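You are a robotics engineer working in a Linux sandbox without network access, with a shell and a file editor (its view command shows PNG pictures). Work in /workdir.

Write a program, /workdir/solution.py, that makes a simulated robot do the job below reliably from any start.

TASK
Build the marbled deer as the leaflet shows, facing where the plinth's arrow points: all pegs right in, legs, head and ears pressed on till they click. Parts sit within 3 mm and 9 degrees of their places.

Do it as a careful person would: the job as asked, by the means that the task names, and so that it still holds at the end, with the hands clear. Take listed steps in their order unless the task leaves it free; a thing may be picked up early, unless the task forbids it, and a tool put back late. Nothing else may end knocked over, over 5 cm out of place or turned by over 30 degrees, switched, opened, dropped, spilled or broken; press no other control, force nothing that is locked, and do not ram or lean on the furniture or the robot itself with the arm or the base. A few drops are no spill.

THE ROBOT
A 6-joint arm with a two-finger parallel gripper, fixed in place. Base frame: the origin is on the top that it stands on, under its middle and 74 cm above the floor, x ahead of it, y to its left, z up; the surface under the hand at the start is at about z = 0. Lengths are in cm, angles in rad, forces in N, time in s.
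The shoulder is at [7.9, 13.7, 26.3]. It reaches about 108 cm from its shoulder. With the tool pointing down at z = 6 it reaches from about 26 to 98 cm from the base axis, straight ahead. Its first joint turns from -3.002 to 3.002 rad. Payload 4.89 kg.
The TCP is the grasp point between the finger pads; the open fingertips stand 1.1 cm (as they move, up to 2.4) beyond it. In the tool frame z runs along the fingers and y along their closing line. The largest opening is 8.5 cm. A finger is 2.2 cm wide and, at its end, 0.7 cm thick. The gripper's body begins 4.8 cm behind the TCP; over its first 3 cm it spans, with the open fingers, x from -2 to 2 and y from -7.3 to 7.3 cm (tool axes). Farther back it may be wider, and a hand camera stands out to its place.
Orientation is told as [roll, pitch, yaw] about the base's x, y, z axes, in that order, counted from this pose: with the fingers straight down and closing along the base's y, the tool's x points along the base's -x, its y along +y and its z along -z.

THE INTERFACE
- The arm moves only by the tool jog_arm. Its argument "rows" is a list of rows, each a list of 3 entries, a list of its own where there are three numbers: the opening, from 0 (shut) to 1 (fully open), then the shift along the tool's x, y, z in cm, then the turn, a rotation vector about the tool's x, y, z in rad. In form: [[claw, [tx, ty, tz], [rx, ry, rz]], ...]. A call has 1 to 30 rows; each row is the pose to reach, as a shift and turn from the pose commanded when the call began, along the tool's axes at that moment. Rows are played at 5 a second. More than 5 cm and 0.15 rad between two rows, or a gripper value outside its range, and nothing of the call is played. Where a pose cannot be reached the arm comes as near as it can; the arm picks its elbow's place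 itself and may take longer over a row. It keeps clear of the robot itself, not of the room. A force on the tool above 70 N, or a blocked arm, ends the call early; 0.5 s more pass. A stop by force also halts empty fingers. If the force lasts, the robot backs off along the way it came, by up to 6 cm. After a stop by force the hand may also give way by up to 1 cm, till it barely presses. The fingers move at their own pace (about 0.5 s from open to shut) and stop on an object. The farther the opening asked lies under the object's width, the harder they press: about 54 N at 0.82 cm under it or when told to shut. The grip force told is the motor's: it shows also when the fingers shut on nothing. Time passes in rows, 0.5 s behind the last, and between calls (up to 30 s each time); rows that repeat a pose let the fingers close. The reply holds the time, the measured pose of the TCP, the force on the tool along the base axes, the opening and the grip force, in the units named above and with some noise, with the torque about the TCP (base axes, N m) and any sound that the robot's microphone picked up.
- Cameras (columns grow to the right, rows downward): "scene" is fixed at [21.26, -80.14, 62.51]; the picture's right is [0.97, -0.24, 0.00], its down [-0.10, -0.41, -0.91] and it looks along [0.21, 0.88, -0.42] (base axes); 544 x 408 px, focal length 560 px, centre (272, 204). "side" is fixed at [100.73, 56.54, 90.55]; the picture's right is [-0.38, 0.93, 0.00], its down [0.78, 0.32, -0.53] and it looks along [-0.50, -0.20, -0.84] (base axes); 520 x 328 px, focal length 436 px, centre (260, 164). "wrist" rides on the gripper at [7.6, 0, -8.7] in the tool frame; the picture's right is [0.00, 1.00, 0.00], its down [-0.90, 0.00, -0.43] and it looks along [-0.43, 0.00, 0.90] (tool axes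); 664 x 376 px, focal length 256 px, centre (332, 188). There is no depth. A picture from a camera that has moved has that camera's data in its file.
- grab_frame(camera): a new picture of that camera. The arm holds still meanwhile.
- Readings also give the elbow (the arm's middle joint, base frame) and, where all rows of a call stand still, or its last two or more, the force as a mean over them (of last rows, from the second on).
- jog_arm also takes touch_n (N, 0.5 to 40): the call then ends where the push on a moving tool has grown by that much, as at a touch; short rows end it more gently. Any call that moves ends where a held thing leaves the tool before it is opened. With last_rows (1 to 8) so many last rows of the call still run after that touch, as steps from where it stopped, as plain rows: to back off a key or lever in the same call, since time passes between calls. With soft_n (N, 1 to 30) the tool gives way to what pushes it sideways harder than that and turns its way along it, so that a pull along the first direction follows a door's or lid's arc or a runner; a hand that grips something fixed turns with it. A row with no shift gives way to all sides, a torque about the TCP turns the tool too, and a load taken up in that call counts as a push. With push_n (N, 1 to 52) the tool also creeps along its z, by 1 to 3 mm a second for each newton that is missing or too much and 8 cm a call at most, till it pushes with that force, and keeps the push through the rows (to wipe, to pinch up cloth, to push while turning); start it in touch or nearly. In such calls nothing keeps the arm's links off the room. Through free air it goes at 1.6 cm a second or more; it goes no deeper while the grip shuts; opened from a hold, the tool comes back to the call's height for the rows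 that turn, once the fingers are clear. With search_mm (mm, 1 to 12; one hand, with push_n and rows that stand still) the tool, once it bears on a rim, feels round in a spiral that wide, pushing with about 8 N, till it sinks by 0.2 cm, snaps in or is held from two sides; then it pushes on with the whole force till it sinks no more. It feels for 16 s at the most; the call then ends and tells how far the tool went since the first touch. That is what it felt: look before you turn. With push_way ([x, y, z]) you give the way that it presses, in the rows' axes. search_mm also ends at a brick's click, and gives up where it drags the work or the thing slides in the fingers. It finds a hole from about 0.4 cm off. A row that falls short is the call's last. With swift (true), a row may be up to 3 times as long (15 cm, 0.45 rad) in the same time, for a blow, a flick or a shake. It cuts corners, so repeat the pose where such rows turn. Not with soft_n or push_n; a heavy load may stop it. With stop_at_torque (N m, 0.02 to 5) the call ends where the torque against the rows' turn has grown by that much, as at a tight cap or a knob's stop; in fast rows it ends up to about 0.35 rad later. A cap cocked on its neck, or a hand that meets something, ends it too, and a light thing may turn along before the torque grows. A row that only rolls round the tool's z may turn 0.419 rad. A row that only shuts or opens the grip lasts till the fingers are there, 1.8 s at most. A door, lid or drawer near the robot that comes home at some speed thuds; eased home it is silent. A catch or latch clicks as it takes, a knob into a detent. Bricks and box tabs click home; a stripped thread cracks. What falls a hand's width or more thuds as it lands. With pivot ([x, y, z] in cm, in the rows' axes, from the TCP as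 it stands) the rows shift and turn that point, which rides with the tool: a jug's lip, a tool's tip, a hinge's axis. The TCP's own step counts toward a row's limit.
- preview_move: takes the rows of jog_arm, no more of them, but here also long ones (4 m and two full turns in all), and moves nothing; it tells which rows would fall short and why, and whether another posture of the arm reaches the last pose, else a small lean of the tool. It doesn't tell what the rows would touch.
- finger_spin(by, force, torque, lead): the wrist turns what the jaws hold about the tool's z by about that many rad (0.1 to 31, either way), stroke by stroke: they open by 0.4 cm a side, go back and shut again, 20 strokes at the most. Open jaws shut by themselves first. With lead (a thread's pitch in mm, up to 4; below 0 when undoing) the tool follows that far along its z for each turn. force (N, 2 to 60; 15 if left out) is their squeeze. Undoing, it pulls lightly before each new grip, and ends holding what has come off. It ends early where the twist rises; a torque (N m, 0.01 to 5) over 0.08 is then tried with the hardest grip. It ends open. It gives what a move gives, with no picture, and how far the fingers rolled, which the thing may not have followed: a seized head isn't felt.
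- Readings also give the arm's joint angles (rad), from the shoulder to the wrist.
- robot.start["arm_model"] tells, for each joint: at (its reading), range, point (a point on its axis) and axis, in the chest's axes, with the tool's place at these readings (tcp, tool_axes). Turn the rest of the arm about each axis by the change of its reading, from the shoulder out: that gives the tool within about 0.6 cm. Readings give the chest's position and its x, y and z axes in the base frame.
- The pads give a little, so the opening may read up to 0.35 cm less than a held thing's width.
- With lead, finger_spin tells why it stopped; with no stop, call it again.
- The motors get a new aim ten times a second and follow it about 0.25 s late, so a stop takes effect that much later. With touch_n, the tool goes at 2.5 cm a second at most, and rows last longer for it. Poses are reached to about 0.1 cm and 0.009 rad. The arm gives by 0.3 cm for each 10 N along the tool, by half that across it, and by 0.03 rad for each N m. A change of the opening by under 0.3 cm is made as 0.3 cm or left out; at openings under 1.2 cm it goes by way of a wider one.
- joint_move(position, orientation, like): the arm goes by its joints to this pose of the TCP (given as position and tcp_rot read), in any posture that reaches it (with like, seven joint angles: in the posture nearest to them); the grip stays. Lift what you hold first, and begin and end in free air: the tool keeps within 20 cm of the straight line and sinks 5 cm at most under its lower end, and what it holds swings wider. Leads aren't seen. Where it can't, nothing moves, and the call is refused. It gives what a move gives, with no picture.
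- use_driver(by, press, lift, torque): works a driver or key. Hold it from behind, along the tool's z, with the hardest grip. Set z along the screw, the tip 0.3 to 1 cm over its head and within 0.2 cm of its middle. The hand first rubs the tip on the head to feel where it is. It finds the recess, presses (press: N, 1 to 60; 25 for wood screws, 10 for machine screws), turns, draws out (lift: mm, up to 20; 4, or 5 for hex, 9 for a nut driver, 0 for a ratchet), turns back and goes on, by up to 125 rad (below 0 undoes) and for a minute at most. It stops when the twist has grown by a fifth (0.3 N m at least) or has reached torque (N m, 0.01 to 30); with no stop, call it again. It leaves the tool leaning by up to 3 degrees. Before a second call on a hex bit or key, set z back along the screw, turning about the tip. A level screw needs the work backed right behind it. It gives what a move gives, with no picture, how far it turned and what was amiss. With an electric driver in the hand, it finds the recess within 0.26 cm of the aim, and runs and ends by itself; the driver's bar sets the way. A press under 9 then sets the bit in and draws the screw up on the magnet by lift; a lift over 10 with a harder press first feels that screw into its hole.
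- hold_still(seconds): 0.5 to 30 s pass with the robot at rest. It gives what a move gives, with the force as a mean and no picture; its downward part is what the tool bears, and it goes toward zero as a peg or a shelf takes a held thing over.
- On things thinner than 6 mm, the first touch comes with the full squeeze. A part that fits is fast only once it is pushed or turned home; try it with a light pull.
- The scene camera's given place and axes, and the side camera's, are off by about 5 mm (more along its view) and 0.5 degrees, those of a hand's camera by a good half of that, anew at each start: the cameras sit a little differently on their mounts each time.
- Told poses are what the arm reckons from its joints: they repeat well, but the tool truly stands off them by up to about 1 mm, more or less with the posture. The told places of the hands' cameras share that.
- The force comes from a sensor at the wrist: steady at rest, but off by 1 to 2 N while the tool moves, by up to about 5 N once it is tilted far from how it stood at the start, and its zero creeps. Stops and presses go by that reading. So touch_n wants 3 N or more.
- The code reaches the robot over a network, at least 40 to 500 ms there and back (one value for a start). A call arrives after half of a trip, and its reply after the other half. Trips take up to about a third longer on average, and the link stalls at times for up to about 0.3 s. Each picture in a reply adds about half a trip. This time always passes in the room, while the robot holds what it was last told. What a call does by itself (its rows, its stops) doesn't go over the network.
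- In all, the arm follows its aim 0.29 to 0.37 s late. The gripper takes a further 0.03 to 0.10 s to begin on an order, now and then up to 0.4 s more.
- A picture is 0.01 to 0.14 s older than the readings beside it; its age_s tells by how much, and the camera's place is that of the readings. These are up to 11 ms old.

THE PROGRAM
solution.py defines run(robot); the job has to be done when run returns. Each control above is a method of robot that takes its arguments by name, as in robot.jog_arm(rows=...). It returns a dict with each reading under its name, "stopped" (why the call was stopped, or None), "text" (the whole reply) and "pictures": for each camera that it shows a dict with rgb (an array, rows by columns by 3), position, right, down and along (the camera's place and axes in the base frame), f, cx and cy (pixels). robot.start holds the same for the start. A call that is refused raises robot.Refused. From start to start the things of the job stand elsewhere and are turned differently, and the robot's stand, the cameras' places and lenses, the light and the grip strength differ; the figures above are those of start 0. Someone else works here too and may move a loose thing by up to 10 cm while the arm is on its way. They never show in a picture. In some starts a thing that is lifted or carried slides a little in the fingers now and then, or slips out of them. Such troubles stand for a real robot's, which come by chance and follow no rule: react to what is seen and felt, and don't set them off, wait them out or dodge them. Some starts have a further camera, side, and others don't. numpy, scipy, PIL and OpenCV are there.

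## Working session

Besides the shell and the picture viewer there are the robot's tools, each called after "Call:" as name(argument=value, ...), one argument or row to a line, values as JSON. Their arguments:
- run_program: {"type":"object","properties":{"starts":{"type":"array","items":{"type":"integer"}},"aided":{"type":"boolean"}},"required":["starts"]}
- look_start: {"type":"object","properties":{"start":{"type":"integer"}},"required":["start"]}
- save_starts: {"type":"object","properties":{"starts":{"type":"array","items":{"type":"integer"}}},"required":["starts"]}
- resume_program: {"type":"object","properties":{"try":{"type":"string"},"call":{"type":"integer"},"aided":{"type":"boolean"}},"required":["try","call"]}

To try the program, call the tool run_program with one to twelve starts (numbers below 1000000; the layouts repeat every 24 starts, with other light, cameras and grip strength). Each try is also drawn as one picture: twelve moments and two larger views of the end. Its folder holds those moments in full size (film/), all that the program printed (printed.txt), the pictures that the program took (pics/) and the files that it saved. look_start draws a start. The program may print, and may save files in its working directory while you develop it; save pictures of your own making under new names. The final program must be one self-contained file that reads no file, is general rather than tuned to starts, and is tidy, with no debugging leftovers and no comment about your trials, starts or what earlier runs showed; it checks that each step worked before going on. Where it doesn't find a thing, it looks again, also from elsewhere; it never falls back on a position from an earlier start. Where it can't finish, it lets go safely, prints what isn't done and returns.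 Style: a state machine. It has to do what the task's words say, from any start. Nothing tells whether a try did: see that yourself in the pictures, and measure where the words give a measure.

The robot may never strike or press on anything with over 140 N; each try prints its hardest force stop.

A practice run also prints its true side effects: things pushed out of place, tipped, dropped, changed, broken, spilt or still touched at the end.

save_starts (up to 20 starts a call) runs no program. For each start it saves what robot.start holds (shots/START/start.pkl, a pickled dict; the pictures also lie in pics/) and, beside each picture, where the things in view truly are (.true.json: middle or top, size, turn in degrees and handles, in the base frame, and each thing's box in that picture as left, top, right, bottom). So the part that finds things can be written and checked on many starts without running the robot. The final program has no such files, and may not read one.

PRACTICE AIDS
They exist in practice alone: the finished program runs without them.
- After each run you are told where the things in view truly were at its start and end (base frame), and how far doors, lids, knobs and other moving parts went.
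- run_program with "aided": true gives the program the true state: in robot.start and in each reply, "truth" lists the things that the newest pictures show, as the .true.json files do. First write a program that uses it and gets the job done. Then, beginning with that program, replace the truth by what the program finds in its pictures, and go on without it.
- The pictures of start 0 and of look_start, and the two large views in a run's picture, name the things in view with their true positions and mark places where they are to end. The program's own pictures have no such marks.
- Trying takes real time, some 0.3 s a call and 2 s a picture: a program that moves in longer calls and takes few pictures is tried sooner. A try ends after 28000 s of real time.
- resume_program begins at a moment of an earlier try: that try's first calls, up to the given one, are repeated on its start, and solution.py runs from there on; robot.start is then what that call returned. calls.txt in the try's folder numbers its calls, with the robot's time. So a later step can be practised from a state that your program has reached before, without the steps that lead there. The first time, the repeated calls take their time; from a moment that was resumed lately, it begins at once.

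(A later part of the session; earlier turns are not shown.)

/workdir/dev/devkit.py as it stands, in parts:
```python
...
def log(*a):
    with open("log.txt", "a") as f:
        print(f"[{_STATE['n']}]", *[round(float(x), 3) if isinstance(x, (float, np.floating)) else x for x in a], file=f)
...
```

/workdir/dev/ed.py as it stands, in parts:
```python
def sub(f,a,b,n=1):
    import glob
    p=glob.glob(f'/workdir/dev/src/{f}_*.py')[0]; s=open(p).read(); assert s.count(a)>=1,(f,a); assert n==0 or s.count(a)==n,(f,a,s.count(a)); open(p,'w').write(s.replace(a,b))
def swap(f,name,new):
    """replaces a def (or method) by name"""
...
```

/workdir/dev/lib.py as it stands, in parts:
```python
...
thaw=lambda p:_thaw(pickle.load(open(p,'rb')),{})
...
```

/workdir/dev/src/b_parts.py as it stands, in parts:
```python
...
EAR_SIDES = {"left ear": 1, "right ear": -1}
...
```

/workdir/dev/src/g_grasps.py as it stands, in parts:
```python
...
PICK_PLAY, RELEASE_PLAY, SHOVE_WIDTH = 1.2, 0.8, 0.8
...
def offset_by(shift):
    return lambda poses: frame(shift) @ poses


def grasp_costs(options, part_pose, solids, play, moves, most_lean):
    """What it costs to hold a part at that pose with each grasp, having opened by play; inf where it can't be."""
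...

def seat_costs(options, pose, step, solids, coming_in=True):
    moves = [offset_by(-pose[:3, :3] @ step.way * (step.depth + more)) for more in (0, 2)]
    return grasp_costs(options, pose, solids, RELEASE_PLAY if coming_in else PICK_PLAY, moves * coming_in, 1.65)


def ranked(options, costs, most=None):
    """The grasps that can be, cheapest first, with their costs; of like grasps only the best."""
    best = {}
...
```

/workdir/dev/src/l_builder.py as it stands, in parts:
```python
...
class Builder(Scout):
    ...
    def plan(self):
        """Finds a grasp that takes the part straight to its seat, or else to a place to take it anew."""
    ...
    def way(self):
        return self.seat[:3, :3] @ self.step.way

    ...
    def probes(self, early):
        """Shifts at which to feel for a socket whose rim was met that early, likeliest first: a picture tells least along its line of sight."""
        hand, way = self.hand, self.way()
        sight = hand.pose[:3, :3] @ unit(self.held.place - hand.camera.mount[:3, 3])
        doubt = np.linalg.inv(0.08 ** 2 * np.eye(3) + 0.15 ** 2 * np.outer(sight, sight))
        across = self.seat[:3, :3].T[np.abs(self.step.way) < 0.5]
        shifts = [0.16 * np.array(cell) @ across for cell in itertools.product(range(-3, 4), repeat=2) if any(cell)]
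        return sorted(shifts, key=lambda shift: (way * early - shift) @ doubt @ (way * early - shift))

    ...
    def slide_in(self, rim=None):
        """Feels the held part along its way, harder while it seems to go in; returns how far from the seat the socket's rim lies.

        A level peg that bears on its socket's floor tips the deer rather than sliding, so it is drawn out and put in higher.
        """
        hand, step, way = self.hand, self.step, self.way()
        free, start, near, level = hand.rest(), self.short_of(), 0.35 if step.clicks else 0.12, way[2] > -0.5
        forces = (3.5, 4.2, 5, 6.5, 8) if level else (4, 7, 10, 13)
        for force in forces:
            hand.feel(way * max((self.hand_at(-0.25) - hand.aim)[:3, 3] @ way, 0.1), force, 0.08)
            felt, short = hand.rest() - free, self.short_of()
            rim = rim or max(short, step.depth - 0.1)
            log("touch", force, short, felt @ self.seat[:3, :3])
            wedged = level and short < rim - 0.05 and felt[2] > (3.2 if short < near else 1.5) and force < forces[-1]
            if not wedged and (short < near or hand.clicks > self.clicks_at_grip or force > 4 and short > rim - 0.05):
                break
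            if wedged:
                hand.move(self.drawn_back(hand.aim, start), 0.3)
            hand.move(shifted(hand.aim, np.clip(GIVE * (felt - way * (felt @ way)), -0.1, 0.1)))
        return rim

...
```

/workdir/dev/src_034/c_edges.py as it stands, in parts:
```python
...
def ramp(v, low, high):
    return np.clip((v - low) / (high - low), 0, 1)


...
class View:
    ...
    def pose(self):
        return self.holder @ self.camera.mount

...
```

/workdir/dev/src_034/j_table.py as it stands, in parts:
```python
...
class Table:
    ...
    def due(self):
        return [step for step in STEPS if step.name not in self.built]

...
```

```bash
cd /workdir; cat /tmp/t7.py; cat dev/lib.py | head -80; cat dev/ed.py; cat dev/build.py
```

```text
import glob,re,sys
from collections import Counter
C=Counter()
for d in sorted(glob.glob('/workdir/runs/0[23][0-9]_*')):
    if d.split('/')[-1]<'027': continue
    step=''; cur=None; out=[]; g=''
    for l in open(d+'/log.txt').read().split('\n')[:3000]:
        m=re.match(r'\[(\d+)\] (.*)',l)
        if not m: continue
        n,t=int(m[1]),m[2]
        if t.startswith('====='): step=t[6:].split('  ')[0]
        if sys.argv[1] not in step: continue
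        if t.startswith('grasp'):
            q=re.match(r'grasp (\S+) width (\S+) line \[(.*?)\] along \[(.*?)\]',t); import numpy as np
            y,z=(np.array(q[k].split(),float) for k in (3,4)); x=np.cross(y,z); g=f"w{q[2][:3]} pegx{-x[2]:+.1f}"; cur=''
        if cur is None: continue
        if t.startswith('touch '): cur+=f' {t.split()[1]}:{float(t.split()[2]):.2f}'
        if t.startswith('probe'): v=re.search(r'\[(.*)\]',t)[1].split(); cur+=f' ({float(v[0]):.2f},{float(v[1]):.2f}{"r" if abs(float(v[5]))>.025 else ""})'
        if t.startswith('push '): cur+=' P'
        if t.startswith(('TROUBLE','CHECK')):
            if cur:
                key=g.split()[0][:2]+g.split()[1][:5]; C[key,'(' in cur]+=1
                if '(' in cur or t[0]=='T': print(d[-12:-9].strip('/'),d[-3:],step[0],g,cur[:330],'X' if t[0]=='T' else '')
            cur=None
print(sorted(C.items()))
import glob,pickle,sys,os,inspect,time
import types
for f in ['head']+sorted(os.path.basename(x)[:-3] for x in glob.glob('/workdir/dev/src/?_*.py')):
    p=f'/workdir/dev/src/{f}.py'; exec(compile(open(p).read(),p,'exec'))
np.set_printoptions(precision=3,suppress=True,linewidth=170)
def grid(ims,n):
    h=max(i.shape[0] for i in ims);w=max(i.shape[1] for i in ims);r=(len(ims)+n-1)//n
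    o=np.zeros((r*h,n*w,3),np.uint8)
    for k,i in enumerate(ims): o[k//n*h:k//n*h+i.shape[0],k%n*w:k%n*w+i.shape[1]]=i
    return o
def draw(view,shape,T,screens=(),size=300,label='',half=None):
    e=outline(shape,T,view,screens,1.5); o,w=find_edges(view,e,1.)
    P=view.project(carry(T,shape.points)); P=np.clip(P,0,view.size); c=(P.min(0)+P.max(0))/2; h=half or max(np.ptp(P,axis=0).max()/2+8,20); k=size/(2*h)
    M=np.array([[-k,0,size/2+k*c[0]],[0,-k,size/2+k*c[1]]])
    im=cv2.warpAffine(np.clip(view.rgb*view.grey,0,255).astype(np.uint8)[:,:,::-1].copy(),M,(size,size),flags=cv2.INTER_CUBIC)
    for p,oo,ww in zip(e.pixels@M[:,:2].T+M[:,2],o,w):
        col=(0,255,0) if abs(oo)<.7 and ww>.15 else (0,0,255)
        cv2.circle(im,tuple((p*8).round().astype(int)),5,col,-1,cv2.LINE_AA,3)
    cv2.putText(im,label,(3,12),0,.42,(0,255,255),1)
    return im
exec(compile(open('/workdir/dev/devkit.py').read(),'/workdir/dev/devkit.py','exec'))
def log(*a): print(*[round(float(x),3) if isinstance(x,(float,np.floating)) else x for x in a])
def replies(run):
    d=glob.glob(f'/workdir/runs/{run}*')[0]; out=[]
    with open(d+'/replies.pkl','rb') as f:
        while True:
            try: out.append(pickle.load(f))
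            except EOFError: break
    return d,out
thaw=lambda p:_thaw(pickle.load(open(p,'rb')),{})
class Replay:
    """Plays back a run's replies from call n on."""
    class Refused(Exception): pass
    def __init__(s,run,n=0):
        s.d,R=replies(run); s.R={r[0]:r for r in R}; s.n=n; _STATE['n']=n
        s.start=s.full(min(s.R)) if min(s.R)==0 else None
    def full(s,n):
        r=dict(s.R[n][3]); k=n-min(s.R)
        r['pictures']={c:dict(p,rgb=cv2.imdecode(p['rgb'],1)) for c,p in r['pictures'].items()}
        return r
    def __getattr__(s,name):
        def call(**kw):
            s.n+=1; _STATE['n']=s.n
            if s.n not in s.R or s.R[s.n][1]!=name: raise EOFError(f'replay diverges at {s.n}: {name}')
            return s.full(s.n)
        return call
def resumed(run,label):
    d=glob.glob(f'/workdir/runs/{run}*')[0]; f=sorted(glob.glob(f'{d}/k*{label}*.pkl'))[0]
    b=thaw(f); b.hand.robot=Replay(run,int(os.path.basename(f)[1:5])); return b
os.makedirs('/tmp/rp',exist_ok=True); os.chdir('/tmp/rp')
import json
def shot_truth(s):
    tr={}
    for f in glob.glob(f'/workdir/shots/{s}/pics/*.true.json'):
        for t in json.load(open(f))['things']: tr[t['name']+str(t['centre'])]=t
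    return list(tr.values())
def run_views(run):
    """all pictures of a run as (n, camera name, View), and the truth"""
    rp=Replay(run); hand=Hand(rp); out=[]; tr={}; reading=rp.start
    for n in sorted(rp.R):
        r=rp.full(n)
        for t in r.get('truth',[]): tr[t['name']+str(np.round(t['centre']))]=t
        if 'position' in r: reading=r
        for c,p in r['pictures'].items():
            if c=='wrist':
                H=camera_pose(p)@inverse(hand.camera.told); v=View(p,H,hand.camera,[s.moved(H) for s in finger_screens(min(reading['width'],8.5))]+arm_screens(H)[:-1])
            else: v=View(p,camera_pose(p),Camera(np.eye(4)),arm_screens(tool_pose(reading)))
            v.hand=tool_pose(reading); out.append((n,c,v))
    return out,list(tr.values())
def bgr(v): return np.clip(v.rgb*v.grey,0,255).astype(np.uint8)[:,:,::-1].copy()
def survey_data(run,upto=100):
    """wrist views (calibrated), kept scout, truth"""
    d=glob.glob(f'/workdir/runs/{run}*')[0]; b=thaw(sorted(glob.glob(d+'/k*survey*.pkl'))[0]); rp=Replay(run); V=[]; w=8.5
    for n in sorted(rp.R):
        if n>upto: break
        r=rp.R[n][3]; w=min(r.get('width',w),8.5)
        if 'wrist' in r['pictures'] and n>6:
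            p=rp.full(n)['pictures']['wrist']; H=camera_pose(p)@inverse(b.hand.camera.told)
            v=View(p,H,b.hand.camera,[s.moved(H) for s in finger_screens(w)]+arm_screens(H)[:-1]); v.n=n; V.append(v)
    return V,b,pickle.load(open(d+'/truth.pkl','rb'))
def sub(f,a,b,n=1):
    import glob
    p=glob.glob(f'/workdir/dev/src/{f}_*.py')[0]; s=open(p).read(); assert s.count(a)>=1,(f,a); assert n==0 or s.count(a)==n,(f,a,s.count(a)); open(p,'w').write(s.replace(a,b))
def swap(f,name,new):
    """replaces a def (or method) by name"""
    import glob,re
    p=glob.glob(f'/workdir/dev/src/{f}_*.py')[0]; L=open(p).read().split('\n')
    i=[k for k,l in enumerate(L) if re.match(rf'\s*def {name}\(',l)]; assert len(i)==1,(name,i); i=i[0]
    ind=len(L[i])-len(L[i].lstrip()); j=i+1
    while j<len(L) and (not L[j].strip() or len(L[j])-len(L[j].lstrip())>ind): j+=1
    while not L[j-1].strip(): j-=1
    L[i:j]=new.strip('\n').split('\n') if new.strip() else []; open(p,'w').write('\n'.join(L))
#!/usr/bin/env python3
"""build.py final | dev [main.py] [resume.pkl] [last=N]"""
import sys,glob,re,base64,os
src=['/workdir/dev/src/head.py']+sorted(glob.glob('/workdir/dev/src/?_*.py'))
text='\n\n'.join(open(f).read().strip('\n')+'\n' for f in src)
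if sys.argv[1]=='final':
    text=''.join(l for l in text.splitlines(True) if not re.match(r'\s*(log|snap|keep)\(',l))
else:
    res='None'; main=None; last=99
    for a in sys.argv[2:]:
        if a.endswith('.pkl'): res=repr((int(os.path.basename(a)[1:5]),base64.b64encode(open(a,'rb').read()).decode()))
        elif a.startswith('last='): last=int(a[5:])
        else: main=a
    text+='\n\n'+open('/workdir/dev/devkit.py').read()+f'\n_RESUME={res}\n_LAST={last}\n'+open('/workdir/dev/'+(main or 'main_dev.py')).read()
compile(text,'solution.py','exec')
open('/workdir/solution.py','w').write(text); print(len(text.splitlines()),'lines')
```

```bash
cd /workdir; cat dev/src/b_parts.py; cat dev/src/f_hand.py
```

```text
# ---------------------------------------------------------------- the parts
# Each is modelled as it stands in the deer: z up, its front toward -y.

def side_socket(size, middle, level, half, way):
    """The mouth of a level socket in a blob of this size (a, b, c, power) whose middle is at that height."""
    a, b, c, power = size
    across, deep = (a, b) if way[1] else (b, a)
    points = []
    for u, v in half * np.array([(1, -1), (1, 0), (1, 1), (0, 1), (-1, 1), (-1, 0), (-1, -1), (0, -1)]):
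        full = (1 - abs((level + v - middle) / c) ** power) ** (2 / power)
        points.append(way * deep * np.sqrt(full - (u / across) ** 2) + np.cross(Z, way) * u + Z * (level + v))
    return Mark(points, way, "hole")


def soft_cylinder(radius, low, high, colour, edge=0.06):
    small = radius - edge
    return lathe([(small, small, low), (radius, radius, low + edge), (radius, radius, high - edge), (small, small, high)], colour, 24)


def plinth_shape():
    disc = lathe([(6.49, 6.49, 0), (6.49, 6.49, 1.26), (6.11, 6.11, 1.64)], "black", 64)
    pegs = [peg(0.45, 1.56, "black", root=0).at((side * 2.1, 0, 1.64)) for side in (-1, 1)]
    return Shape([disc] + pegs, [Mark([[0, -5.94, 1.66], [1.34, -3.98, 1.66], [-1.34, -3.98, 1.66]], Z, "pink")])


def leg_shape():
    shin = blob(1.816, 2.024, 2.885, "blue", 4.09, -0.713, 0.809, rims=(0, -1)).at((0, 0, 2.057))
    pin = lathe([(0.505, 0.505, 4.37), (0.505, 0.505, 5.665), (0.405, 0.405, 5.765)], "white", 20)
    toes = [blob(0.761, 1.017, 0.833, "black", 3.18, -0.712, n=24).at((side * 0.689, -1.948, 0.6)) for side in (-1, 1)]
    return Shape([shin, pin] + toes, [Mark(square(0.458), -Z, "hole")])


def body_shape():
    size, middle = (4.105, 2.817, 4.028, 2.79), 2.88
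    belly = ring(1.516, 1.258, 0, 16)
    belly = np.c_[belly[:, 0], -size[1] * np.sqrt(1 - (belly[:, 0] / size[0]) ** 2 - np.abs(belly[:, 1] / size[2]) ** size[3]), belly[:, 1] + middle]
    trunk = blob(*size[:3], "pink", size[3], -middle / size[2], n=48).at((0, 0, middle))
    sockets = [side_socket(size, middle, 2.2, 0.458, Y)] + [side_socket(size, middle, 4.293, 0.458, way) for way in (X, -X)]
    return Shape([trunk, peg(0.605, 2.565, "white").at((0, 0, 6.6))], sockets + [Mark(belly, -Y, "white")])


def head_shape():
    size, middle = (4.517, 2.912, 3.541, 2.754), 3.144
    solids = [blob(*size[:3], "pink", size[3], -middle / size[2], n=48).at((0, 0, middle))]
    marks = [side_socket(size, middle, 2.552, 0.456, -Y)]
    for side in (-1, 1):
        for x, z in ((3.21, 6.518), (1.254, 6.773)):
            solids.append(soft_cylinder(0.848, z - 1.8, z, "pink", 0.09).at((side * x, 0, 0)))
            marks.append(Mark(square(0.36, z) + side * x * X, Z, "hole"))
        solids.append(blob(0.353, 0.256, 0.472, "black", n=16).at((side * 1.903, -2.565, 4.266)))
    return Shape(solids, marks)


def arm_shape():
    return Shape([blob(1.162, 1.312, 2.511, "blue", 2.872).at((0, 0, 2.765)),
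                  peg(0.458, 1.58, "white").at((-1.1, 0, 3.974), -Y * np.pi / 2),
                  blob(0.899, 1.059, 0.8, "black", 2.99, -0.864, n=24).at((0, 0, 0.691))])


def muzzle_shape():
    return Shape([blob(1.822, 1.126, 1.366, "white", 2.79, -0.858).at((0, 0, 1.172)),
                  peg(0.46, 1.623, "white").at((0, 1.0, 1.15), -X * np.pi / 2),
                  blob(0.633, 0.355, 0.494, "black", n=24).at((0, -1.012, 1.557))])


def tail_shape():
    return Shape([blob(1.116, 1.27, 1.148, "white", 2.5, -0.699).at((0, 0, 0.802)),
                  peg(0.46, 1.66, "white").at((0, -1.1, 0.985), X * np.pi / 2)])


def collar_shape():
    lens = lathe([(radius, radius, z) for radius, z in ((2.1, 0), (2.49, 0.19), (2.49, 0.66), (1.8, 0.79), (0.8, 0.89))], "teal", 48)
    disc = Solid(lens.points, "teal", lines=rim(ring(2.49, 2.49, 0.66, 48), Z))
    bell = blob(0.568, 0.568, 0.568, "gold", low=-0.95, n=24).at((0, -2.906, 0.547))
    return Shape([disc, bell], [Mark(square(0.615, 0.89), Z, "gap"), Mark(square(0.615), -Z, "gap")])


EAR_SIDES = {"left ear": 1, "right ear": -1}


def leaf_frame(side):
    return frame((side * 1.188, 0, 1.73), side * 0.728 * Y)


def ear_shape(side):
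    leaf = leaf_frame(side)
    patch = ring(0.533, 1.295, 0, 16)
    return Shape([blob(1.057, 0.611, 2.003, "blue").moved(leaf), peg(0.358, 1.14, "white", root=0).at(axes=X * np.pi),
                  soft_cylinder(0.664, 0, 0.667, "blue"), blob(0.599, 0.211, 1.342, "white", n=24).at((0, -0.426, 0.111)).moved(leaf)],
                 [Mark(np.c_[patch[:, 0], np.full(16, -0.5), patch[:, 1] + 0.262], -Y, "white").moved(leaf)])


def ear_hull(side):
    """An ear as it meets the table and the pads: its leaf has eight sides."""
    up = np.linspace(-np.pi / 2, np.pi / 2, 9)
    leaf = lathe(np.c_[1.057 * np.cos(up), 0.611 * np.cos(up), 2.003 * np.sin(up)], "blue", 8)
    return Shape([leaf.moved(leaf_frame(side))] + ear_shape(side).solids[1:3])


def antler_shape():
    rods = [((0, 0.55), (0, 2.949), 0.469), ((0, 2.949), (1.218, 5.642), 0.475),
            ((0.061, 3.377), (2.013, 4.128), 0.394), ((0.637, 4.031), (-0.277, 5.636), 0.398)]
    solids = [rod((a[0], 0, a[1]), (b[0], 0, b[1]), radius, "gold") for a, b, radius in rods]
    return Shape([solids[0], peg(0.35, 1.14, "gold", root=0).at(axes=X * np.pi), soft_cylinder(0.669, 0, 0.46, "gold", 0.02)] + solids[1:])


def block_shape():
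    rails = [Solid(box((-12, front, 0), (12, back, top), "wood").points, "wood", BOX_FACES,
                   rim(np.array([[12, front, top], [12, back, top], [-12, back, top], [-12, front, top]]), Z))
             for front, back, top in ((-5.19, -1.19, 2.36), (1.32, 5.32, 1.96))]
    return Shape(rails + [box((-12, -1.5, 0), (12, 1.6, 0.4), "wood")], [Mark(ring(1.372, 1.372, 2.36, 24) + (side * 6, -3.19, 0), Z, "hole") for side in (-1, 1)])


def leaflet_shape():
    profile = [(-9.84, 0), (5.3, 26.1), (5.6, 25.9), (-9.3, 0)]
    faces = np.r_[BOX_FACES, [unit([0, -1, 0.58]), unit([0, 1, -0.58])]]
    return Shape([Solid([(x, y, z) for x in (-21, 21) for y, z in profile], "white", faces)])


SHAPES = {"plinth": plinth_shape(), "leg": leg_shape(), "body": body_shape(), "head": head_shape(), "arm": arm_shape(),
          "muzzle": muzzle_shape(), "tail": tail_shape(), "collar": collar_shape(), "antler": antler_shape(),
          "block": block_shape(), "leaflet": leaflet_shape(), **{kind: ear_shape(side) for kind, side in EAR_SIDES.items()}}
HULLS = {**SHAPES, **{kind: ear_hull(side) for kind, side in EAR_SIDES.items()}}

# A step puts a part of that kind at its seat on the part of an earlier step. It goes in along way, on a line
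# through peg (both in the part's axes), for depth cm from where peg and socket meet; some parts click at the end.
Step = namedtuple("Step", "name kind onto seat way depth clicks peg", defaults=[0 * Z])
HALF_TURN = Z * np.pi
STEPS = [
    Step("left leg", "leg", "plinth", frame((2.1, 0, 1.64)), -Z, 1.56, True),
    Step("right leg", "leg", "plinth", frame((-2.1, 0, 1.64)), -Z, 1.56, True),
    Step("body", "body", "plinth", frame((0, 0, 6.03)), -Z, 1.39, False),
    Step("left arm", "arm", "body", frame((5.15, 0, 0.317)), -X, 1.55, False, 3.974 * Z),
    Step("right arm", "arm", "body", frame((-5.15, 0, 0.317), HALF_TURN), -X, 1.55, False, 3.974 * Z),
    Step("tail", "tail", "body", frame((0, 4.0, 1.217)), -Y, 1.55, False, 0.985 * Z),
    Step("collar", "collar", "body", frame((0, 0, 6.65)), -Z, 2.5, False),
    Step("head", "head", "body", frame((0, 0, 7.5)), -Z, 1.65, True),
    Step("left ear", "left ear", "head", frame((3.21, 0, 6.518)), -Z, 1.14, True),
    Step("right ear", "right ear", "head", frame((-3.21, 0, 6.518)), -Z, 1.14, True),
    Step("left antler", "antler", "head", frame((1.254, 0, 6.773)), -Z, 1.14, False),
    Step("right antler", "antler", "head", frame((-1.254, 0, 6.773), HALF_TURN), -Z, 1.14, False),
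    Step("muzzle", "muzzle", "head", frame((0, -3.97, 1.44)), Y, 1.55, False, 1.15 * Z),
]
# ---------------------------------------------------------------- driving the robot

class Trouble(Exception):
    """A step did not go as planned."""


class NoWay(Trouble):
    """The hand can't get to a pose; it has not moved."""


def tool_pose(reading):
    return frame(reading["position"], Rotation.from_euler("xyz", reading["tcp_rot"]).as_matrix() @ HAND_DOWN)


def camera_pose(picture):
    u, _, v = np.linalg.svd(np.c_[picture["right"], picture["down"], picture["along"]])
    return frame(picture["position"], u @ v)


class Hand:
    """The robot's controls, in terms of hand poses in the base frame."""

    def __init__(self, robot):
        self.robot, self.reading = robot, robot.start
        self.pose = self.aim = tool_pose(robot.start)
        self.camera = Camera(inverse(self.pose) @ camera_pose(robot.start["pictures"]["wrist"]))
        self.fixed_cameras = [name for name in robot.start["pictures"] if name != "wrist"]
        self.opening = FULL_WIDTH
        self.clicks = 0

    @property
    def width(self):
        return float(np.clip(self.reading["width"], 0, FULL_WIDTH))

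    @property
    def holds(self):
        return self.width > self.opening + 0.3

    def note(self, reading):
        self.reading, self.pose = reading, tool_pose(reading)
        heard = reading["text"].partition("heard:")[2]
        self.clicks += "snap" in heard or "click" in heard

    def play(self, poses, rest=0, **options):
        """Goes through the poses and rests at the last; returns why it stopped early, or None."""
        poses = list(poses) + [poses[-1]] * rest
        while poses:
            rows, last = [], np.zeros(6)
            while poses and len(rows) < 30 and np.linalg.norm(last[3:]) < 1.5:
                goal = twist(self.aim, poses[0])
                n = int(np.ceil(max(np.linalg.norm(goal[:3] - last[:3]) / 4.8, np.linalg.norm(goal[3:] - last[3:]) / 0.145, 1e-6)))
                last = last + (goal - last) / n
                rows.append([self.opening / FULL_WIDTH, last[:3].tolist(), last[3:].tolist()])
                poses = poses[n == 1:]
            self.note(self.robot.jog_arm(rows=rows, **options))
            stopped = self.reading["stopped"] or ("out of reach" if "out of reach" in self.reading["text"] else None)
            if stopped and "on the row's line" in stopped:
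                way = self.aim[:3, :3] @ unit(last[:3])
                self.aim = shifted(self.aim, way * ((self.pose - self.aim)[:3, 3] @ way))
            elif stopped or "push_n" in options:
                self.aim = self.pose
            else:
                self.aim = self.aim @ frame(last[:3], last[3:])
            if stopped and "left the tool" in stopped:
                raise Trouble("the part slipped out of the fingers")
            if stopped:
                return stopped
        return None

    def reaches(self, poses):
        """Whether the robot says that it can go through the poses, as far as they lie within less than a full turn."""
        rows = [np.zeros(6)]
        for pose in poses:
            row = twist(self.aim, pose)
            other = row[3:] * (1 - 2 * np.pi / max(np.linalg.norm(row[3:]), 1e-9))
            row[3:] = min(row[3:].copy(), other, key=lambda vector: np.linalg.norm(vector - rows[-1][3:]))
            if np.linalg.norm(row[3:]) > 5:
                break
            rows.append(row)
        some = [rows[i] for i in np.linspace(len(rows) - 1, 0, min(len(rows), 30)).astype(int)[::-1]]
        try:
            return "fall short" not in self.robot.preview_move(rows=[[1, row[:3].tolist(), row[3:].tolist()] for row in some])["text"]
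        except self.robot.Refused:
            return True

    def go(self, poses, **options):
        """A move through free air."""
        stopped = self.play(poses, **options)
        if stopped:
            raise Trouble(f"a move was cut short: {stopped}")
        if apart(self.aim, self.pose)[0] > 0.3:
            self.aim = self.pose

    def move(self, T, pace=2.0):
        self.go(straight(self.aim, T, pace))

    def settle(self, T, pace=1.0):
        """Goes to T and takes out what the arm falls short of it."""
        self.move(T, pace)
        distance, angle = apart(self.pose, T)
        if distance > 0.08 or angle > 0.012:
            self.go([T @ inverse(self.pose) @ self.aim])

    def feel(self, shift, force, pace):
        """Moves straight by the shift until it meets that force; returns whether it did."""
        return self.play(straight(self.aim, shifted(self.aim, shift), pace), touch_n=force) is not None

    def touch_down(self, width):
        """Lowers the open fingers to the table, and lifts them by as much as they swing forward in closing to that width."""
        self.feel(-Z * (tip_height(self.pose, self.width) + 0.2), 3, 0.06)
        log("touched down", tip_height(self.pose, self.width))
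        swing = tip_height(self.pose, self.width) - tip_height(self.pose, width)
        self.move(shifted(self.aim, Z * (self.pose[2, 3] - self.aim[2, 3] + swing + 0.03)))

    def push(self, way, force, poses):
        """Presses along a way with that force while it goes through the poses."""
        self.play(poses, push_n=force, push_way=(way @ self.aim[:3, :3]).tolist())

    def rest(self):
        """The force on the tool as it stands still."""
        self.play([self.aim], rest=2)
        return np.array(self.reading.get("mean force", self.reading["force"]))

    def set_opening(self, width, gently=False):
        width = float(np.clip(width, 0, FULL_WIDTH))
        if gently:
            steps = np.linspace(self.opening, width, int(abs(width - self.opening) / 0.35) + 2)[1:]
            self.note(self.robot.jog_arm(rows=[[w / FULL_WIDTH, [0, 0, 0], [0, 0, 0]] for w in steps[-28:]]))
        self.opening = width
        self.play([self.aim], rest=1)

    def look(self):
        picture = self.robot.grab_frame(camera="wrist")["pictures"]["wrist"]
        self.pose = camera_pose(picture) @ inverse(self.camera.told)
        view = View(picture, self.pose, self.camera, [solid.moved(self.pose) for solid in finger_screens(self.width)])
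        view.bare = view.moved(inverse(self.pose))
        return view

    def look_from(self, name):
        picture = self.robot.grab_frame(camera=name)["pictures"][name]
        return View(picture, camera_pose(picture), Camera(np.eye(4)), arm_screens(self.pose))
```

```bash
cd /workdir; sed -i 's/0\[23\]\[0-9\]_\*/0[234][0-9]_*/' /tmp/t7.py; python3 /tmp/t7.py ear | cut -c1-300
```

```text
028 135 l w2.0 pegx-0.7  4:1.18 7:1.17 (-0.00,-0.16) 4:1.17 7:1.16 (-0.00,0.16) 4:0.14 P 
028 138 l w2.0 pegx-0.7  4:1.23 7:1.20 (0.00,0.16) 4:1.22 7:1.21 (0.16,0.16) 4:1.21 7:1.19 (0.00,-0.16) 4:0.15 P 
028 140 l w2.0 pegx-0.7  4:1.19 7:1.18 (-0.00,0.16) 4:1.22 7:1.20 (-0.00,-0.16) 4:0.14 P 
028 143 l w2.0 pegx-0.7  4:1.17 7:1.16 (0.00,0.16) 4:1.17 7:1.21 (-0.00,-0.16) 4:0.14 P 
029 136 l w2.0 pegx-0.6  4:1.16 7:1.14 (0.16,0.00) 4:1.14 7:1.14 (0.00,0.16) 4:1.14 7:1.12 (-0.16,-0.00) 4:1.14 7:1.14 (0.00,-0.16) 4:0.09 P P 
029 136 r w2.0 pegx-0.7  4:1.12 7:1.04 10:1.00 13:0.99 (-0.03,0.09r) 4:1.00 7:0.99 10:1.01 13:-0.08 P P 
031 136 l w2.0 pegx-0.6  4:1.23 7:1.20 (0.16,-0.00) 4:0.17 P P 
031 145 r w2.0 pegx-0.5  4:1.27 7:1.22 (-0.16,0.00) 4:0.16 P 
035 158 r w1.2 pegx-0.0  4:1.05 7:1.01 (0.16,0.00) 4:1.05 7:1.04 (0.00,-0.16) 4:1.04 7:1.03 (0.00,0.16) 4:1.00 7:0.99 10:0.99 13:0.98 (-0.16,-0.00) 4:0.96 7:0.96 10:0.96 13:0.96 (0.16,-0.16) 4:1.01 7:1.00 10:1.00 13:1.00 (0.16,0.16) 4:1.00 7:1.00 (-0.16,0.16) 4:0.99 7:0.99 10:0.98 13:0.98 (-0.16,-0.
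035 165 l w2.0 pegx-0.8  4:1.27 7:1.26 (0.00,0.16) 4:1.26 7:1.22 (0.16,0.16) 4:1.21 7:1.20 X
035 170 l w2.0 pegx-0.5  4:1.33 7:1.33 (0.16,0.00) 4:0.28 P P 
036 165 l w2.0 pegx-0.7  4:1.30 7:1.29 (-0.00,0.16) 4:1.26 7:1.25 10:1.25 13:1.25 (0.16,0.16) 4:1.25 7:1.25 10:1.24 13:1.24 (-0.00,0.32) 4:1.25 7:1.25 10:1.21 13:1.16 (0.16,0.33r) 4:1.18 7:1.17 10:1.10 X
[(('w1pegx+', False), 1), (('w1pegx-', False), 3), (('w1pegx-', True), 1), (('w2pegx+', False), 45), (('w2pegx-', False), 20), (('w2pegx-', True), 11)]
```

```bash
cd /workdir; grep -n "def ramp" -A4 dev/src/*.py; cat > /tmp/t8.py <<'E'
exec(open('/workdir/dev/lib.py').read())
import io,contextlib
old=seat_costs
def mk(w):
    def sc(options, pose, step, solids, coming_in=True):
        hidden = ramp(np.array([step.way @ g.hand[:3, 0] for g in options]), 0, -0.4) * (coming_in and step.kind in EAR_SIDES)
        return w*hidden+old(options,pose,step,solids,coming_in)
    return sc
fs=sorted(glob.glob('/workdir/runs/03[135]_*/k*_ear.pkl'))
fs=fs[int(sys.argv[1])::2]
for f in fs:
    try: b=thaw(f)
    except Exception as e: print(f,e); continue
    step=b.table.due()[0]
    if 'ear' not in step.name: continue
    parts=[p for p in b.table.things if p.kind==step.kind]
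    if not parts: continue
    b.step=step;b.part=parts[0];b.part.score=2;b.failed=[]
    s=f[14:]
    for w in (0,2):
        seat_costs=mk(w)
        with contextlib.redirect_stdout(io.StringIO()): st=b.plan()
        g=b.options[0] if b.options else None
        s+=f' | {st.__name__} stop={b.stop is not None} '+(f'c{g.cost:.1f} w{g.width:.1f} px{step.way@g.hand[:3,0]:+.1f}' if g else '')
        if not g or (b.stop is None and step.way@g.hand[:3,0]>0): break
    else: print(s,flush=True)
E
export OMP_NUM_THREADS=1; (timeout 500 python3 /tmp/t8.py 0 > /tmp/o0 2>&1 & timeout 500 python3 /tmp/t8.py 1 > /tmp/o1 2>&1; wait); sort /tmp/o0 /tmp/o1
```

```text
dev/src/c_edges.py:3:def ramp(v, low, high):
dev/src/c_edges.py-4-    return np.clip((v - low) / (high - low), 0, 1)
dev/src/c_edges.py-5-
dev/src/c_edges.py-6-
dev/src/c_edges.py-7-def likeness(rgb, colour):
031_start129/k0847_right_ear.pkl | pick stop=True c6.3 w5.2 px+0.5 | pick stop=True c6.3 w5.2 px+0.5
031_start136/k0561_left_ear.pkl | pick stop=False c7.6 w2.1 px-0.6 | pick stop=True c2.2 w2.1 px-0.7
031_start140/k0701_right_ear.pkl | pick stop=False c0.2 w1.2 px-0.2 | pick stop=False c1.0 w1.2 px-0.2
031_start140/k0788_right_ear.pkl | pick stop=True c4.6 w2.1 px-0.4 | pick stop=True c4.6 w2.1 px-0.4
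031_start140/k0878_right_ear.pkl | pick stop=True c3.7 w2.1 px-0.8 | pick stop=True c3.7 w2.1 px-0.8
031_start140/k0958_right_ear.pkl | pick stop=False c5.3 w2.1 px-0.7 | pick stop=True c2.2 w2.1 px-0.8
031_start143/k0466_left_ear.pkl | pick stop=True c2.2 w2.1 px-0.7 | pick stop=True c2.2 w2.1 px-0.7
031_start143/k0534_right_ear.pkl | pick stop=True c1.9 w2.1 px+0.7 | pick stop=True c1.9 w2.1 px+0.7
031_start144/k0624_left_ear.pkl | pick stop=True c3.0 w2.1 px-0.7 | pick stop=True c3.0 w2.1 px-0.7
031_start145/k0546_left_ear.pkl | pick stop=True c4.3 w2.1 px-0.6 | pick stop=True c4.3 w2.1 px-0.6
031_start145/k0618_right_ear.pkl | pick stop=True c2.2 w2.1 px-0.8 | pick stop=True c2.2 w2.1 px-0.8
031_start146/k0547_left_ear.pkl | pick stop=True c2.8 w2.1 px-0.7 | pick stop=True c2.8 w2.1 px-0.7
033_start147/k0528_left_ear.pkl | pick stop=True c2.8 w2.1 px+0.8 | pick stop=True c2.8 w2.1 px+0.8
033_start147/k0690_right_ear.pkl | pick stop=True c3.2 w2.1 px+0.8 | pick stop=True c3.2 w2.1 px+0.8
033_start148/k0475_left_ear.pkl | pick stop=True c6.6 w5.2 px-0.5 | pick stop=True c6.6 w5.2 px-0.5
033_start148/k0544_right_ear.pkl | pick stop=True c1.9 w2.1 px-0.7 | pick stop=True c1.9 w2.1 px-0.7
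033_start149/k0675_right_ear.pkl | pick stop=True c3.0 w2.1 px-0.7 | pick stop=True c3.0 w2.1 px-0.7
033_start149/k0907_right_ear.pkl | pick stop=True c3.0 w2.1 px+0.7 | pick stop=True c3.0 w2.1 px+0.7
033_start151/k0486_left_ear.pkl | pick stop=True c2.2 w2.1 px-0.7 | pick stop=True c2.2 w2.1 px-0.7
033_start151/k0557_right_ear.pkl | pick stop=True c1.9 w2.1 px+0.7 | pick stop=True c1.9 w2.1 px+0.7
033_start152/k0440_left_ear.pkl | pick stop=True c2.0 w2.1 px-0.7 | pick stop=True c2.0 w2.1 px-0.7
033_start154/k0500_left_ear.pkl | pick stop=True c5.4 w5.2 px-0.5 | pick stop=True c5.4 w5.2 px-0.5
033_start154/k0746_right_ear.pkl | pick stop=True c1.5 w2.1 px-0.7 | pick stop=True c1.5 w2.1 px-0.7
```

```bash
cd /workdir; for k in leg body collar head antler; do echo == $k; python3 /tmp/t7.py $k | cut -c1-260; done; echo; grep -h "touch 1[03] " runs/0[23][0-9]_*/log.txt | wc -l
```

```text
== leg
033 152 r w4.0 pegx-0.8  4:1.47 7:1.47 (-0.16,-0.00) 4:0.02 P 
035 156 r w3.9 pegx+0.7  4:1.54 7:1.53 (0.16,0.00) 4:1.39 7:0.04 P P 
035 166 l w4.0 pegx-0.8  4:1.48 7:1.46 (-0.16,0.00) 4:0.17 P P 
[(('w3pegx+', False), 1), (('w3pegx+', True), 1), (('w3pegx-', False), 2), (('w4pegx+', False), 22), (('w4pegx-', False), 60), (('w4pegx-', True), 2)]
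== body
[(('w1pegx+', False), 21), (('w1pegx-', False), 19)]
== collar
[(('w4pegx+', False), 10), (('w4pegx-', False), 30)]
== head
031 129 h w5.8 pegx-0.0  4:1.56 7:1.56 (-0.16,0.00) 4:1.27 7:1.16 10:1.09 13:0.54 P P 
[(('w5pegx+', False), 11), (('w5pegx-', False), 28), (('w5pegx-', True), 1)]
== antler
031 129 r w0.9 pegx-0.0  4:0.87 7:0.86 10:0.87 13:0.87 (0.10,-0.05r) 4:0.88 7:0.88 10:0.86 13:0.86 (0.10,-0.05r) 4:0.87 7:0.87 10:0.88 13:0.88 (0.20,-0.05) 4:0.87 7:0.87 10:0.86 13:0.86 (-0.00,-0.05) 4:0.86 7:0.86 10:0.85 13:-0.02 
031 133 l w0.9 pegx-0.0  4:1.25 7:1.25 (-0.16,0.00) 4:1.26 7:1.26 (-0.00,0.16) 4:1.24 7:1.24 (0.00,-0.16) 4:1.26 7:1.25 (0.16,0.00) 4:0.09 
031 143 l w0.9 pegx-0.0  4:1.28 7:1.26 (-0.16,-0.00) 4:1.25 7:1.24 (-0.00,0.16) 4:1.25 7:1.24 (0.00,-0.16) 4:1.22 7:1.22 10:1.22 13:1.25 (-0.16,0.16) 4:1.23 7:1.23 10:1.25 (-0.16,-0.16) 4:1.23 7:1.24 (0.16,0.00) 4:1.24 7:1.24 (-0.32,0.00) 4:1.25 7:1.25 (0.16,0
031 144 l w0.9 pegx+0.3  4:1.18 7:1.17 (0.16,-0.00) 4:1.13 7:1.13 (-0.16,-0.00) 4:-0.04 
032 144 r w0.9 pegx-1.0  4:1.09 7:1.07 (-0.00,-0.16) 4:1.07 7:1.07 (-0.00,0.16) 4:1.08 7:1.08 (0.16,0.00) 4:1.06 7:1.06 (-0.16,-0.00) 4:1.07 7:1.07 (0.16,-0.16) 4:1.08 7:1.08 (-0.16,-0.16) 4:1.08 7:1.08 (-0.00,-0.32) 4:-0.12 
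033 150 l w0.9 pegx-0.0  4:0.87 7:0.87 10:0.87 13:0.86 (0.01,0.04r) 4:0.87 7:0.87 10:0.87 13:0.86 (0.01,0.04r) 4:0.86 7:0.86 10:0.87 13:0.87 (0.11,0.04) 4:0.85 7:0.85 10:0.84 13:0.84 (-0.09,0.04) 4:0.86 7:0.86 10:0.86 13:0.86 (0.01,0.14) 4:0.85 7:0.85 10:0.87 
033 150 r w0.9 pegx-0.0  4:1.33 7:1.33 (0.16,-0.00) 4:1.34 7:1.34 (0.16,0.16) 4:1.34 7:1.34 (0.00,0.16) 4:1.35 7:1.35 (0.16,-0.16) 4:1.36 7:1.35 (-0.00,-0.16) 4:1.33 7:1.33 (0.32,0.00) 4:1.35 7:1.35 (-0.16,0.00) 4:0.18 7:0.18 10:0.18 13:0.18 
033 154 l w0.9 pegx-0.0  4:1.19 7:1.18 (-0.16,0.00) 4:1.17 7:1.17 (0.16,0.00) 4:-0.03 
035 159 l w0.9 pegx-0.0  4:1.20 7:1.19 (-0.16,0.00) 4:1.22 7:1.21 (0.00,0.16) 4:1.22 7:1.22 (0.00,-0.16) 4:1.21 7:1.21 (0.16,0.00) 4:0.04 
[(('w0pegx+', False), 4), (('w0pegx+', True), 1), (('w0pegx-', False), 65), (('w0pegx-', True), 8)]

261
```

```bash
cd /workdir; cat > /tmp/t9.py <<'E'
import glob,re
for d in sorted(glob.glob('/workdir/runs/0[234][0-9]_*')):
    if d.split('/')[-1]<'027': continue
    step='';cur=''
    for l in open(d+'/log.txt').read().split('\n')[:3000]:
        m=re.match(r'\[(\d+)\] (.*)',l)
        if not m: continue
        t=m[2]
        if t.startswith('====='): step=t[6:].split('  ')[0]
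        if t.startswith('touch '): cur+=f' {t.split()[1]}:{float(t.split()[2]):.2f}'
        if t.startswith('probe'): cur+=' |'
        if t.startswith('push '): cur+=' P'
        if t.startswith(('TROUBLE','CHECK')):
            if ' 10:' in cur: print(d[-12:-9].strip('/'),d[-3:],step[:12],cur[:200],'X' if t[0]=='T' else '')
            cur=''
E
python3 /tmp/t9.py
```

```text
027 122 head  4:1.18 7:1.09 10:0.54 13:0.50 P P 
027 127 head  4:1.18 7:1.10 10:0.90 13:0.56 P P 
027 130 head  4:1.33 7:1.26 10:1.24 13:0.60 P P P 
027 132 head  4:1.22 7:1.15 10:1.11 13:0.59 P P P 
028 134 head  4:1.19 7:1.13 10:0.54 13:0.52 P P 
028 135 head  4:1.23 7:1.16 10:1.00 13:0.59 P P P 
028 136 head  4:1.21 7:1.14 10:0.55 13:0.54 P P 
028 137 head  4:1.31 7:1.30 10:1.23 13:0.68 P P P 
028 138 head  4:1.25 7:1.14 10:1.10 13:0.55 P P P 
028 139 left leg  4:0.43 7:0.43 10:0.43 13:0.40 P P 
028 139 right leg  4:1.24 7:1.18 10:-0.10 P P 
028 139 head  4:1.23 7:1.16 10:1.13 13:1.10 P P P 
028 140 head  4:1.21 7:1.02 10:0.60 13:0.55 P P 
028 140 right ear  4:0.50 7:0.48 10:0.45 13:0.38 P P P P P 
028 141 head  4:1.17 7:0.94 10:0.54 13:0.47 P P 
028 142 head  4:1.26 7:1.23 10:1.17 13:0.58 P P P 
028 143 head  4:1.29 7:1.21 10:1.04 13:0.65 P P 
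028 143 left antler  4:0.14 7:0.13 10:0.09 
029 136 right ear  4:1.12 7:1.04 10:1.00 13:0.99 | 4:1.00 7:0.99 10:1.01 13:-0.08 P P 
031 129 head  4:1.56 7:1.56 | 4:1.27 7:1.16 10:1.09 13:0.54 P P 
031 129 right antler  4:0.87 7:0.86 10:0.87 13:0.87 | 4:0.88 7:0.88 10:0.86 13:0.86 | 4:0.87 7:0.87 10:0.88 13:0.88 | 4:0.87 7:0.87 10:0.86 13:0.86 | 4:0.86 7:0.86 10:0.85 13:-0.02 
031 133 head  4:1.22 7:1.14 10:1.09 13:0.54 P P P 
031 136 head  4:1.21 7:1.11 10:0.49 13:0.52 P P 
031 140 right leg  4:0.48 7:0.46 10:0.45 13:0.10 P P P P 
031 140 head  4:1.20 7:0.60 10:0.59 13:0.56 P P 
031 143 head  4:1.27 7:1.23 10:0.99 13:0.62 P P 
031 143 left antler  4:1.28 7:1.26 | 4:1.25 7:1.24 | 4:1.25 7:1.24 | 4:1.22 7:1.22 10:1.22 13:1.25 | 4:1.23 7:1.23 10:1.25 | 4:1.23 7:1.24 | 4:1.24 7:1.24 | 4:1.25 7:1.25 | 4:1.25 7:1.24 | 4:1.23 7:1.23 10:1.23 13:1.23 | 
031 144 right leg  4:1.61 7:1.33 10:1.32 13:1.32 P P P 
031 144 body  4:1.19 7:1.15 10:1.15 13:-0.09 
031 144 head  4:1.27 7:1.24 10:1.19 13:1.01 P P P 
031 145 head  4:1.23 7:1.17 10:1.14 13:0.57 P P P 
031 146 head  4:1.29 7:1.25 10:1.21 13:1.01 P P P P 
033 147 left leg  4:1.42 7:1.38 10:0.14 P 
033 147 head  4:1.22 7:1.15 10:0.56 13:0.56 P P 
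033 148 head  4:1.24 7:1.14 10:1.10 13:0.57 P P P 
033 149 head  4:1.23 7:1.14 10:0.88 13:0.54 P P P 
033 150 head  4:1.21 7:1.12 10:0.54 13:0.53 P P 
033 150 left antler  4:0.87 7:0.87 10:0.87 13:0.86 | 4:0.87 7:0.87 10:0.87 13:0.86 | 4:0.86 7:0.86 10:0.87 13:0.87 | 4:0.85 7:0.85 10:0.84 13:0.84 | 4:0.86 7:0.86 10:0.86 13:0.86 | 4:0.85 7:0.85 10:0.87 13:0.87 | 4:0.86  
033 150 right antler  4:1.33 7:1.33 | 4:1.34 7:1.34 | 4:1.34 7:1.34 | 4:1.35 7:1.35 | 4:1.36 7:1.35 | 4:1.33 7:1.33 | 4:1.35 7:1.35 | 4:0.18 7:0.18 10:0.18 13:0.18 
033 151 left leg  4:0.38 7:0.36 10:-0.00 P P 
033 151 head  4:1.35 7:1.21 10:0.63 13:0.58 P P 
033 152 head  4:1.25 7:1.21 10:0.61 13:0.59 P P 
033 154 head  4:1.26 7:1.20 10:0.99 13:0.63 P P 
033 170 head  4:1.20 7:1.10 10:0.53 13:0.56 P P 
035 155 head  4:1.12 7:0.91 10:0.54 13:0.46 P 
035 156 head  4:1.17 7:0.99 10:0.55 13:0.51 P P 
035 158 head  4:1.25 7:1.20 10:1.15 13:0.58 P P P 
035 158 right ear  4:1.05 7:1.01 | 4:1.05 7:1.04 | 4:1.04 7:1.03 | 4:1.00 7:0.99 10:0.99 13:0.98 | 4:0.96 7:0.96 10:0.96 13:0.96 | 4:1.01 7:1.00 10:1.00 13:1.00 | 4:1.00 7:1.00 | 4:0.99 7:0.99 10:0.98 13:0.98 | 4:-0.06 
035 159 head  4:1.22 7:1.15 10:1.07 13:0.52 P P P 
035 161 head  4:1.19 7:1.15 10:1.08 13:0.53 P P P 
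035 162 head  4:1.18 7:1.15 10:1.10 13:0.53 P P P P 
035 163 head  4:1.22 7:1.10 10:0.54 13:0.51 P P 
035 165 head  4:1.20 7:1.11 10:0.92 13:0.54 P P P 
035 166 head  4:1.21 7:1.03 10:0.61 13:0.57 P P 
035 170 head  4:1.17 7:1.08 10:0.49 13:0.50 P P 
036 165 left ear  4:1.30 7:1.29 | 4:1.26 7:1.25 10:1.25 13:1.25 | 4:1.25 7:1.25 10:1.24 13:1.24 | 4:1.25 7:1.25 10:1.21 13:1.16 | 4:1.18 7:1.17 10:1.10 X
```

```bash
cd /workdir; sed -e "s/if ' 10:' in cur:/if ' 7:' in cur and '|' not in cur and 'head' not in step:/" /tmp/t9.py > /tmp/t10.py; python3 /tmp/t10.py
```

```text
027 122 right leg  4:1.46 7:0.11 P 
027 127 left leg  4:1.50 7:0.18 P P 
027 130 right leg  4:1.57 7:0.24 P P P 
027 130 left antler  4:0.14 7:-0.01 
027 132 left leg  4:1.17 7:0.06 P P 
027 132 right leg  4:1.40 7:0.15 P 
027 132 body  4:1.20 7:-0.04 
028 134 right leg  4:1.18 7:-0.09 P 
028 134 body  4:1.17 7:-0.06 
028 135 left leg  4:1.33 7:0.05 P P 
028 137 right leg  4:1.59 7:0.28 P P 
028 137 body  4:1.20 7:-0.03 
028 138 left leg  4:1.43 7:0.14 P 
028 139 left leg  4:0.43 7:0.43 10:0.43 13:0.40 P P 
028 139 right leg  4:1.24 7:1.18 10:-0.10 P P 
028 140 right ear  4:0.50 7:0.48 10:0.45 13:0.38 P P P P P 
028 141 left leg  4:1.25 7:-0.02 P P P 
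028 141 right leg  4:1.39 7:0.09 P P P 
028 141 body  4:1.21 7:-0.07 
028 142 left leg  4:1.53 7:0.22 P 
028 142 right leg  4:0.49 7:0.09 P 
028 142 body  4:1.14 7:-0.12 
028 143 left antler  4:0.14 7:0.13 10:0.09 
028 143 right antler  4:0.13 7:0.11 
031 129 left leg  4:1.35 7:0.09 P 
031 129 right leg  4:1.33 7:0.05 P P P 
031 133 right leg  4:1.14 7:0.03 P 
031 136 right leg  4:0.38 7:0.08 P P 
031 140 right leg  4:0.48 7:0.46 10:0.45 13:0.10 P P P P 
031 140 right ear  4:0.36 7:0.31 P 
031 144 left leg  4:1.36 7:0.10 P P 
031 144 right leg  4:1.61 7:1.33 10:1.32 13:1.32 P P P 
031 144 body  4:1.19 7:1.15 10:1.15 13:-0.09 
031 144 collar  4:2.31 7:-0.10 
031 145 left leg  4:0.69 7:0.03 P P 
031 145 right leg  4:1.30 7:0.04 P P 
031 146 right leg  4:1.46 7:0.21 P P 
033 147 left leg  4:1.42 7:1.38 10:0.14 P 
033 147 body  4:1.22 7:-0.01 
033 148 left leg  4:1.48 7:0.13 P 
033 148 right ear  4:1.20 7:0.09 P 
033 149 left leg  4:1.36 7:0.09 P P P 
033 151 left leg  4:0.38 7:0.36 10:-0.00 P P 
033 151 right leg  4:0.90 7:0.00 P P P 
033 151 body  4:1.21 7:-0.03 
033 152 left leg  4:1.38 7:0.13 P P P 
033 152 body  4:1.19 7:-0.04 
033 154 left leg  4:0.72 7:0.16 P 
033 154 body  4:1.23 7:-0.02 
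033 170 right leg  4:1.43 7:0.15 P P P P P 
035 155 right leg  4:1.45 7:0.16 P P 
035 155 body  4:1.22 7:-0.07 
035 156 left leg  4:0.95 7:0.04 P P P 
035 156 collar  4:2.34 7:-0.08 
035 159 left leg  4:1.48 7:0.22 P 
035 161 right leg  4:1.28 7:-0.02 P P 
035 161 body  4:1.24 7:-0.06 
035 162 left leg  4:1.41 7:0.15 P P 
035 162 right leg  4:1.29 7:0.02 P 
035 163 left leg  4:1.25 7:0.10 P P P 
035 163 right leg  4:1.33 7:0.07 P 
035 166 right leg  4:1.50 7:0.21 P P 
035 170 right leg  4:1.44 7:0.10 P P P 
035 170 body  4:1.20 7:-0.04 
```

```bash
cd /workdir; cat > /tmp/e1.py <<'E'
from ed import *
sub('l','''        return sorted(shifts, key=lambda shift: (way * early - shift) @ doubt @ (way * early - shift))''',
'''        return sorted(shifts, key=lambda shift: (np.linalg.norm(shift) > 0.2, (way * early - shift) @ doubt @ (way * early - shift)))''')
sub('l','''"""Shifts at which to feel for a socket whose rim was met that early, likeliest first: a picture tells least along its line of sight."""''',
'''"""Shifts at which to feel for a socket whose rim was met that early: the nearest four, then those along the line of sight."""''')
sub('l','force > 4 and short > rim - 0.05):','force > 4 and short > rim - (0.05 if level else 0.1)):')
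swap('g','seat_costs','''
def seat_costs(options, pose, step, solids, coming_in=True):
    """Like grasp_costs, at a step's seat; an ear costs more where its leaf hides its peg from the camera."""
    moves = [offset_by(-pose[:3, :3] @ step.way * (step.depth + more)) for more in (0, 2)]
    hidden = ramp(np.array([step.way @ g.hand[:3, 0] for g in options]), 0, -0.4) * (step.kind in EAR_SIDES)
    return hidden * coming_in + grasp_costs(options, pose, solids, RELEASE_PLAY if coming_in else PICK_PLAY, moves * coming_in, 1.65)
''')
E
PYTHONPATH=dev python3 /tmp/e1.py; grep -v "touch\|probe" runs/036_start165/log.txt | awk -F'[][]' '$2>=735 && $2<=900' | cut -c1-190 | head -90; ls runs/036_start165
```

```text
[748] round deer 0.854 0.029 0.002
[748] CHECK left ear 0.099 258.0 [-0.05  -0.052 -0.042  0.035  0.01   0.03 ] deer 0.854
[748] NOT ON left ear
[748] CHECK tail 0.973 89.0 [-0.058 -0.021 -0.148 -0.038  0.019 -0.003] deer 0.853
[748] CHECK right arm 0.966 192.0 [-0.036 -0.003 -0.117 -0.012  0.063 -0.055] deer 0.845
[748] CHECK left arm 0.951 196.0 [-0.087 -0.068 -0.116 -0.     0.058 -0.009] deer 0.845
[759] spot blue [ 9. 49.  2.] [('left ear', 0.86, 0.1), ('left ear', 0.86, 0.1)]
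[762] spot white [11. 69.  3.] [('muzzle', 0.08, 1.0), ('muzzle', 0.13, 0.3)]
[769] inspect left ear 0.897 [-0.16 -0.99  0.06  0.68] [('right ear', 0.83, 0.1)]
[772] inspect left ear 0.852 [-0.15 -0.98  0.08  0.63] [('right ear', 0.77, 0.1)]
[772] stopover inf inf False
[777] nudge [ 4.    -6.928  0.   ] 1.032 1.032
[787] inspect left ear 0.331 [ 0.63  0.36 -0.69  1.48] [('right ear', 0.32, 0.6)]
[791] inspect left ear 0.28 [ 0.61  0.4  -0.69  1.52] [('right ear', 0.27, 0.6)]
[791] TROUBLE examine the left ear can't be made out where it was
[811] round deer 0.835 0.037 0.002
[811] CHECK left ear 0.379 88.0 [-0.193 -0.209  1.548  0.033  0.078  0.064] deer 0.843
[811] NOT ON left ear
[811] CHECK tail 0.948 91.0 [-0.02  -0.024 -0.155 -0.037 -0.009  0.019] deer 0.844
[811] CHECK right arm 0.976 204.0 [-0.035  0.004 -0.137 -0.008  0.061 -0.048] deer 0.836
[811] CHECK left arm 0.939 203.0 [-0.1   -0.067 -0.125  0.004  0.063 -0.05 ] deer 0.837
[822] spot blue [ 9. 48.  2.] [('left ear', 0.85, 0.0), ('left ear', 0.85, 0.0)]
[822] search [14. 58.  1.] []
[834] spot white [11. 69.  2.] [('muzzle', 0.11, -0.5), ('muzzle', 0.06, 1.0)]
[834] search [-6. 38.  1.] []
[842] search [38. 54.  1.] []
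[848] search [18. 74.  1.] []
[854] search [18. 10.  1.] []
[863] search [34. 70.  1.] []
[869] search [46. 22.  1.] []
[875] search [ 2. 82.  1.] []
[881] search [18. 90.  1.] []
[888] search [66. 74.  1.] []
[895] search [-22.  98.   1.] []
calls.log
calls.txt
film
film.png
k0573_left_ear.pkl
k0762_left_ear.pkl
k0902_left_ear.pkl
k1050_left_ear.pkl
k1201_left_ear.pkl
k1350_left_ear.pkl
log.txt
pics
printed.txt
replies.pkl
s0584_inspect.jpg
s0606_inspect.jpg
s0611_pregrasp.jpg
s0619_inhand.jpg
s0623_inhand.jpg
s0635_inspect.jpg
s0639_pregrasp.jpg
s0648_inhand.jpg
s0655_inhand.jpg
s0655_seat.jpg
s0659_inhand.jpg
s0659_seat.jpg
s0748_check.jpg
s0772_inspect.jpg
s0791_inspect.jpg
s0811_check.jpg
s0920_inspect.jpg
s0939_inspect.jpg
s0959_check.jpg
s1067_inspect.jpg
s1083_inspect.jpg
s1102_check.jpg
s1218_inspect.jpg
s1233_inspect.jpg
s1252_check.jpg
s1357_inspect.jpg
s1371_inspect.jpg
solution.py
```

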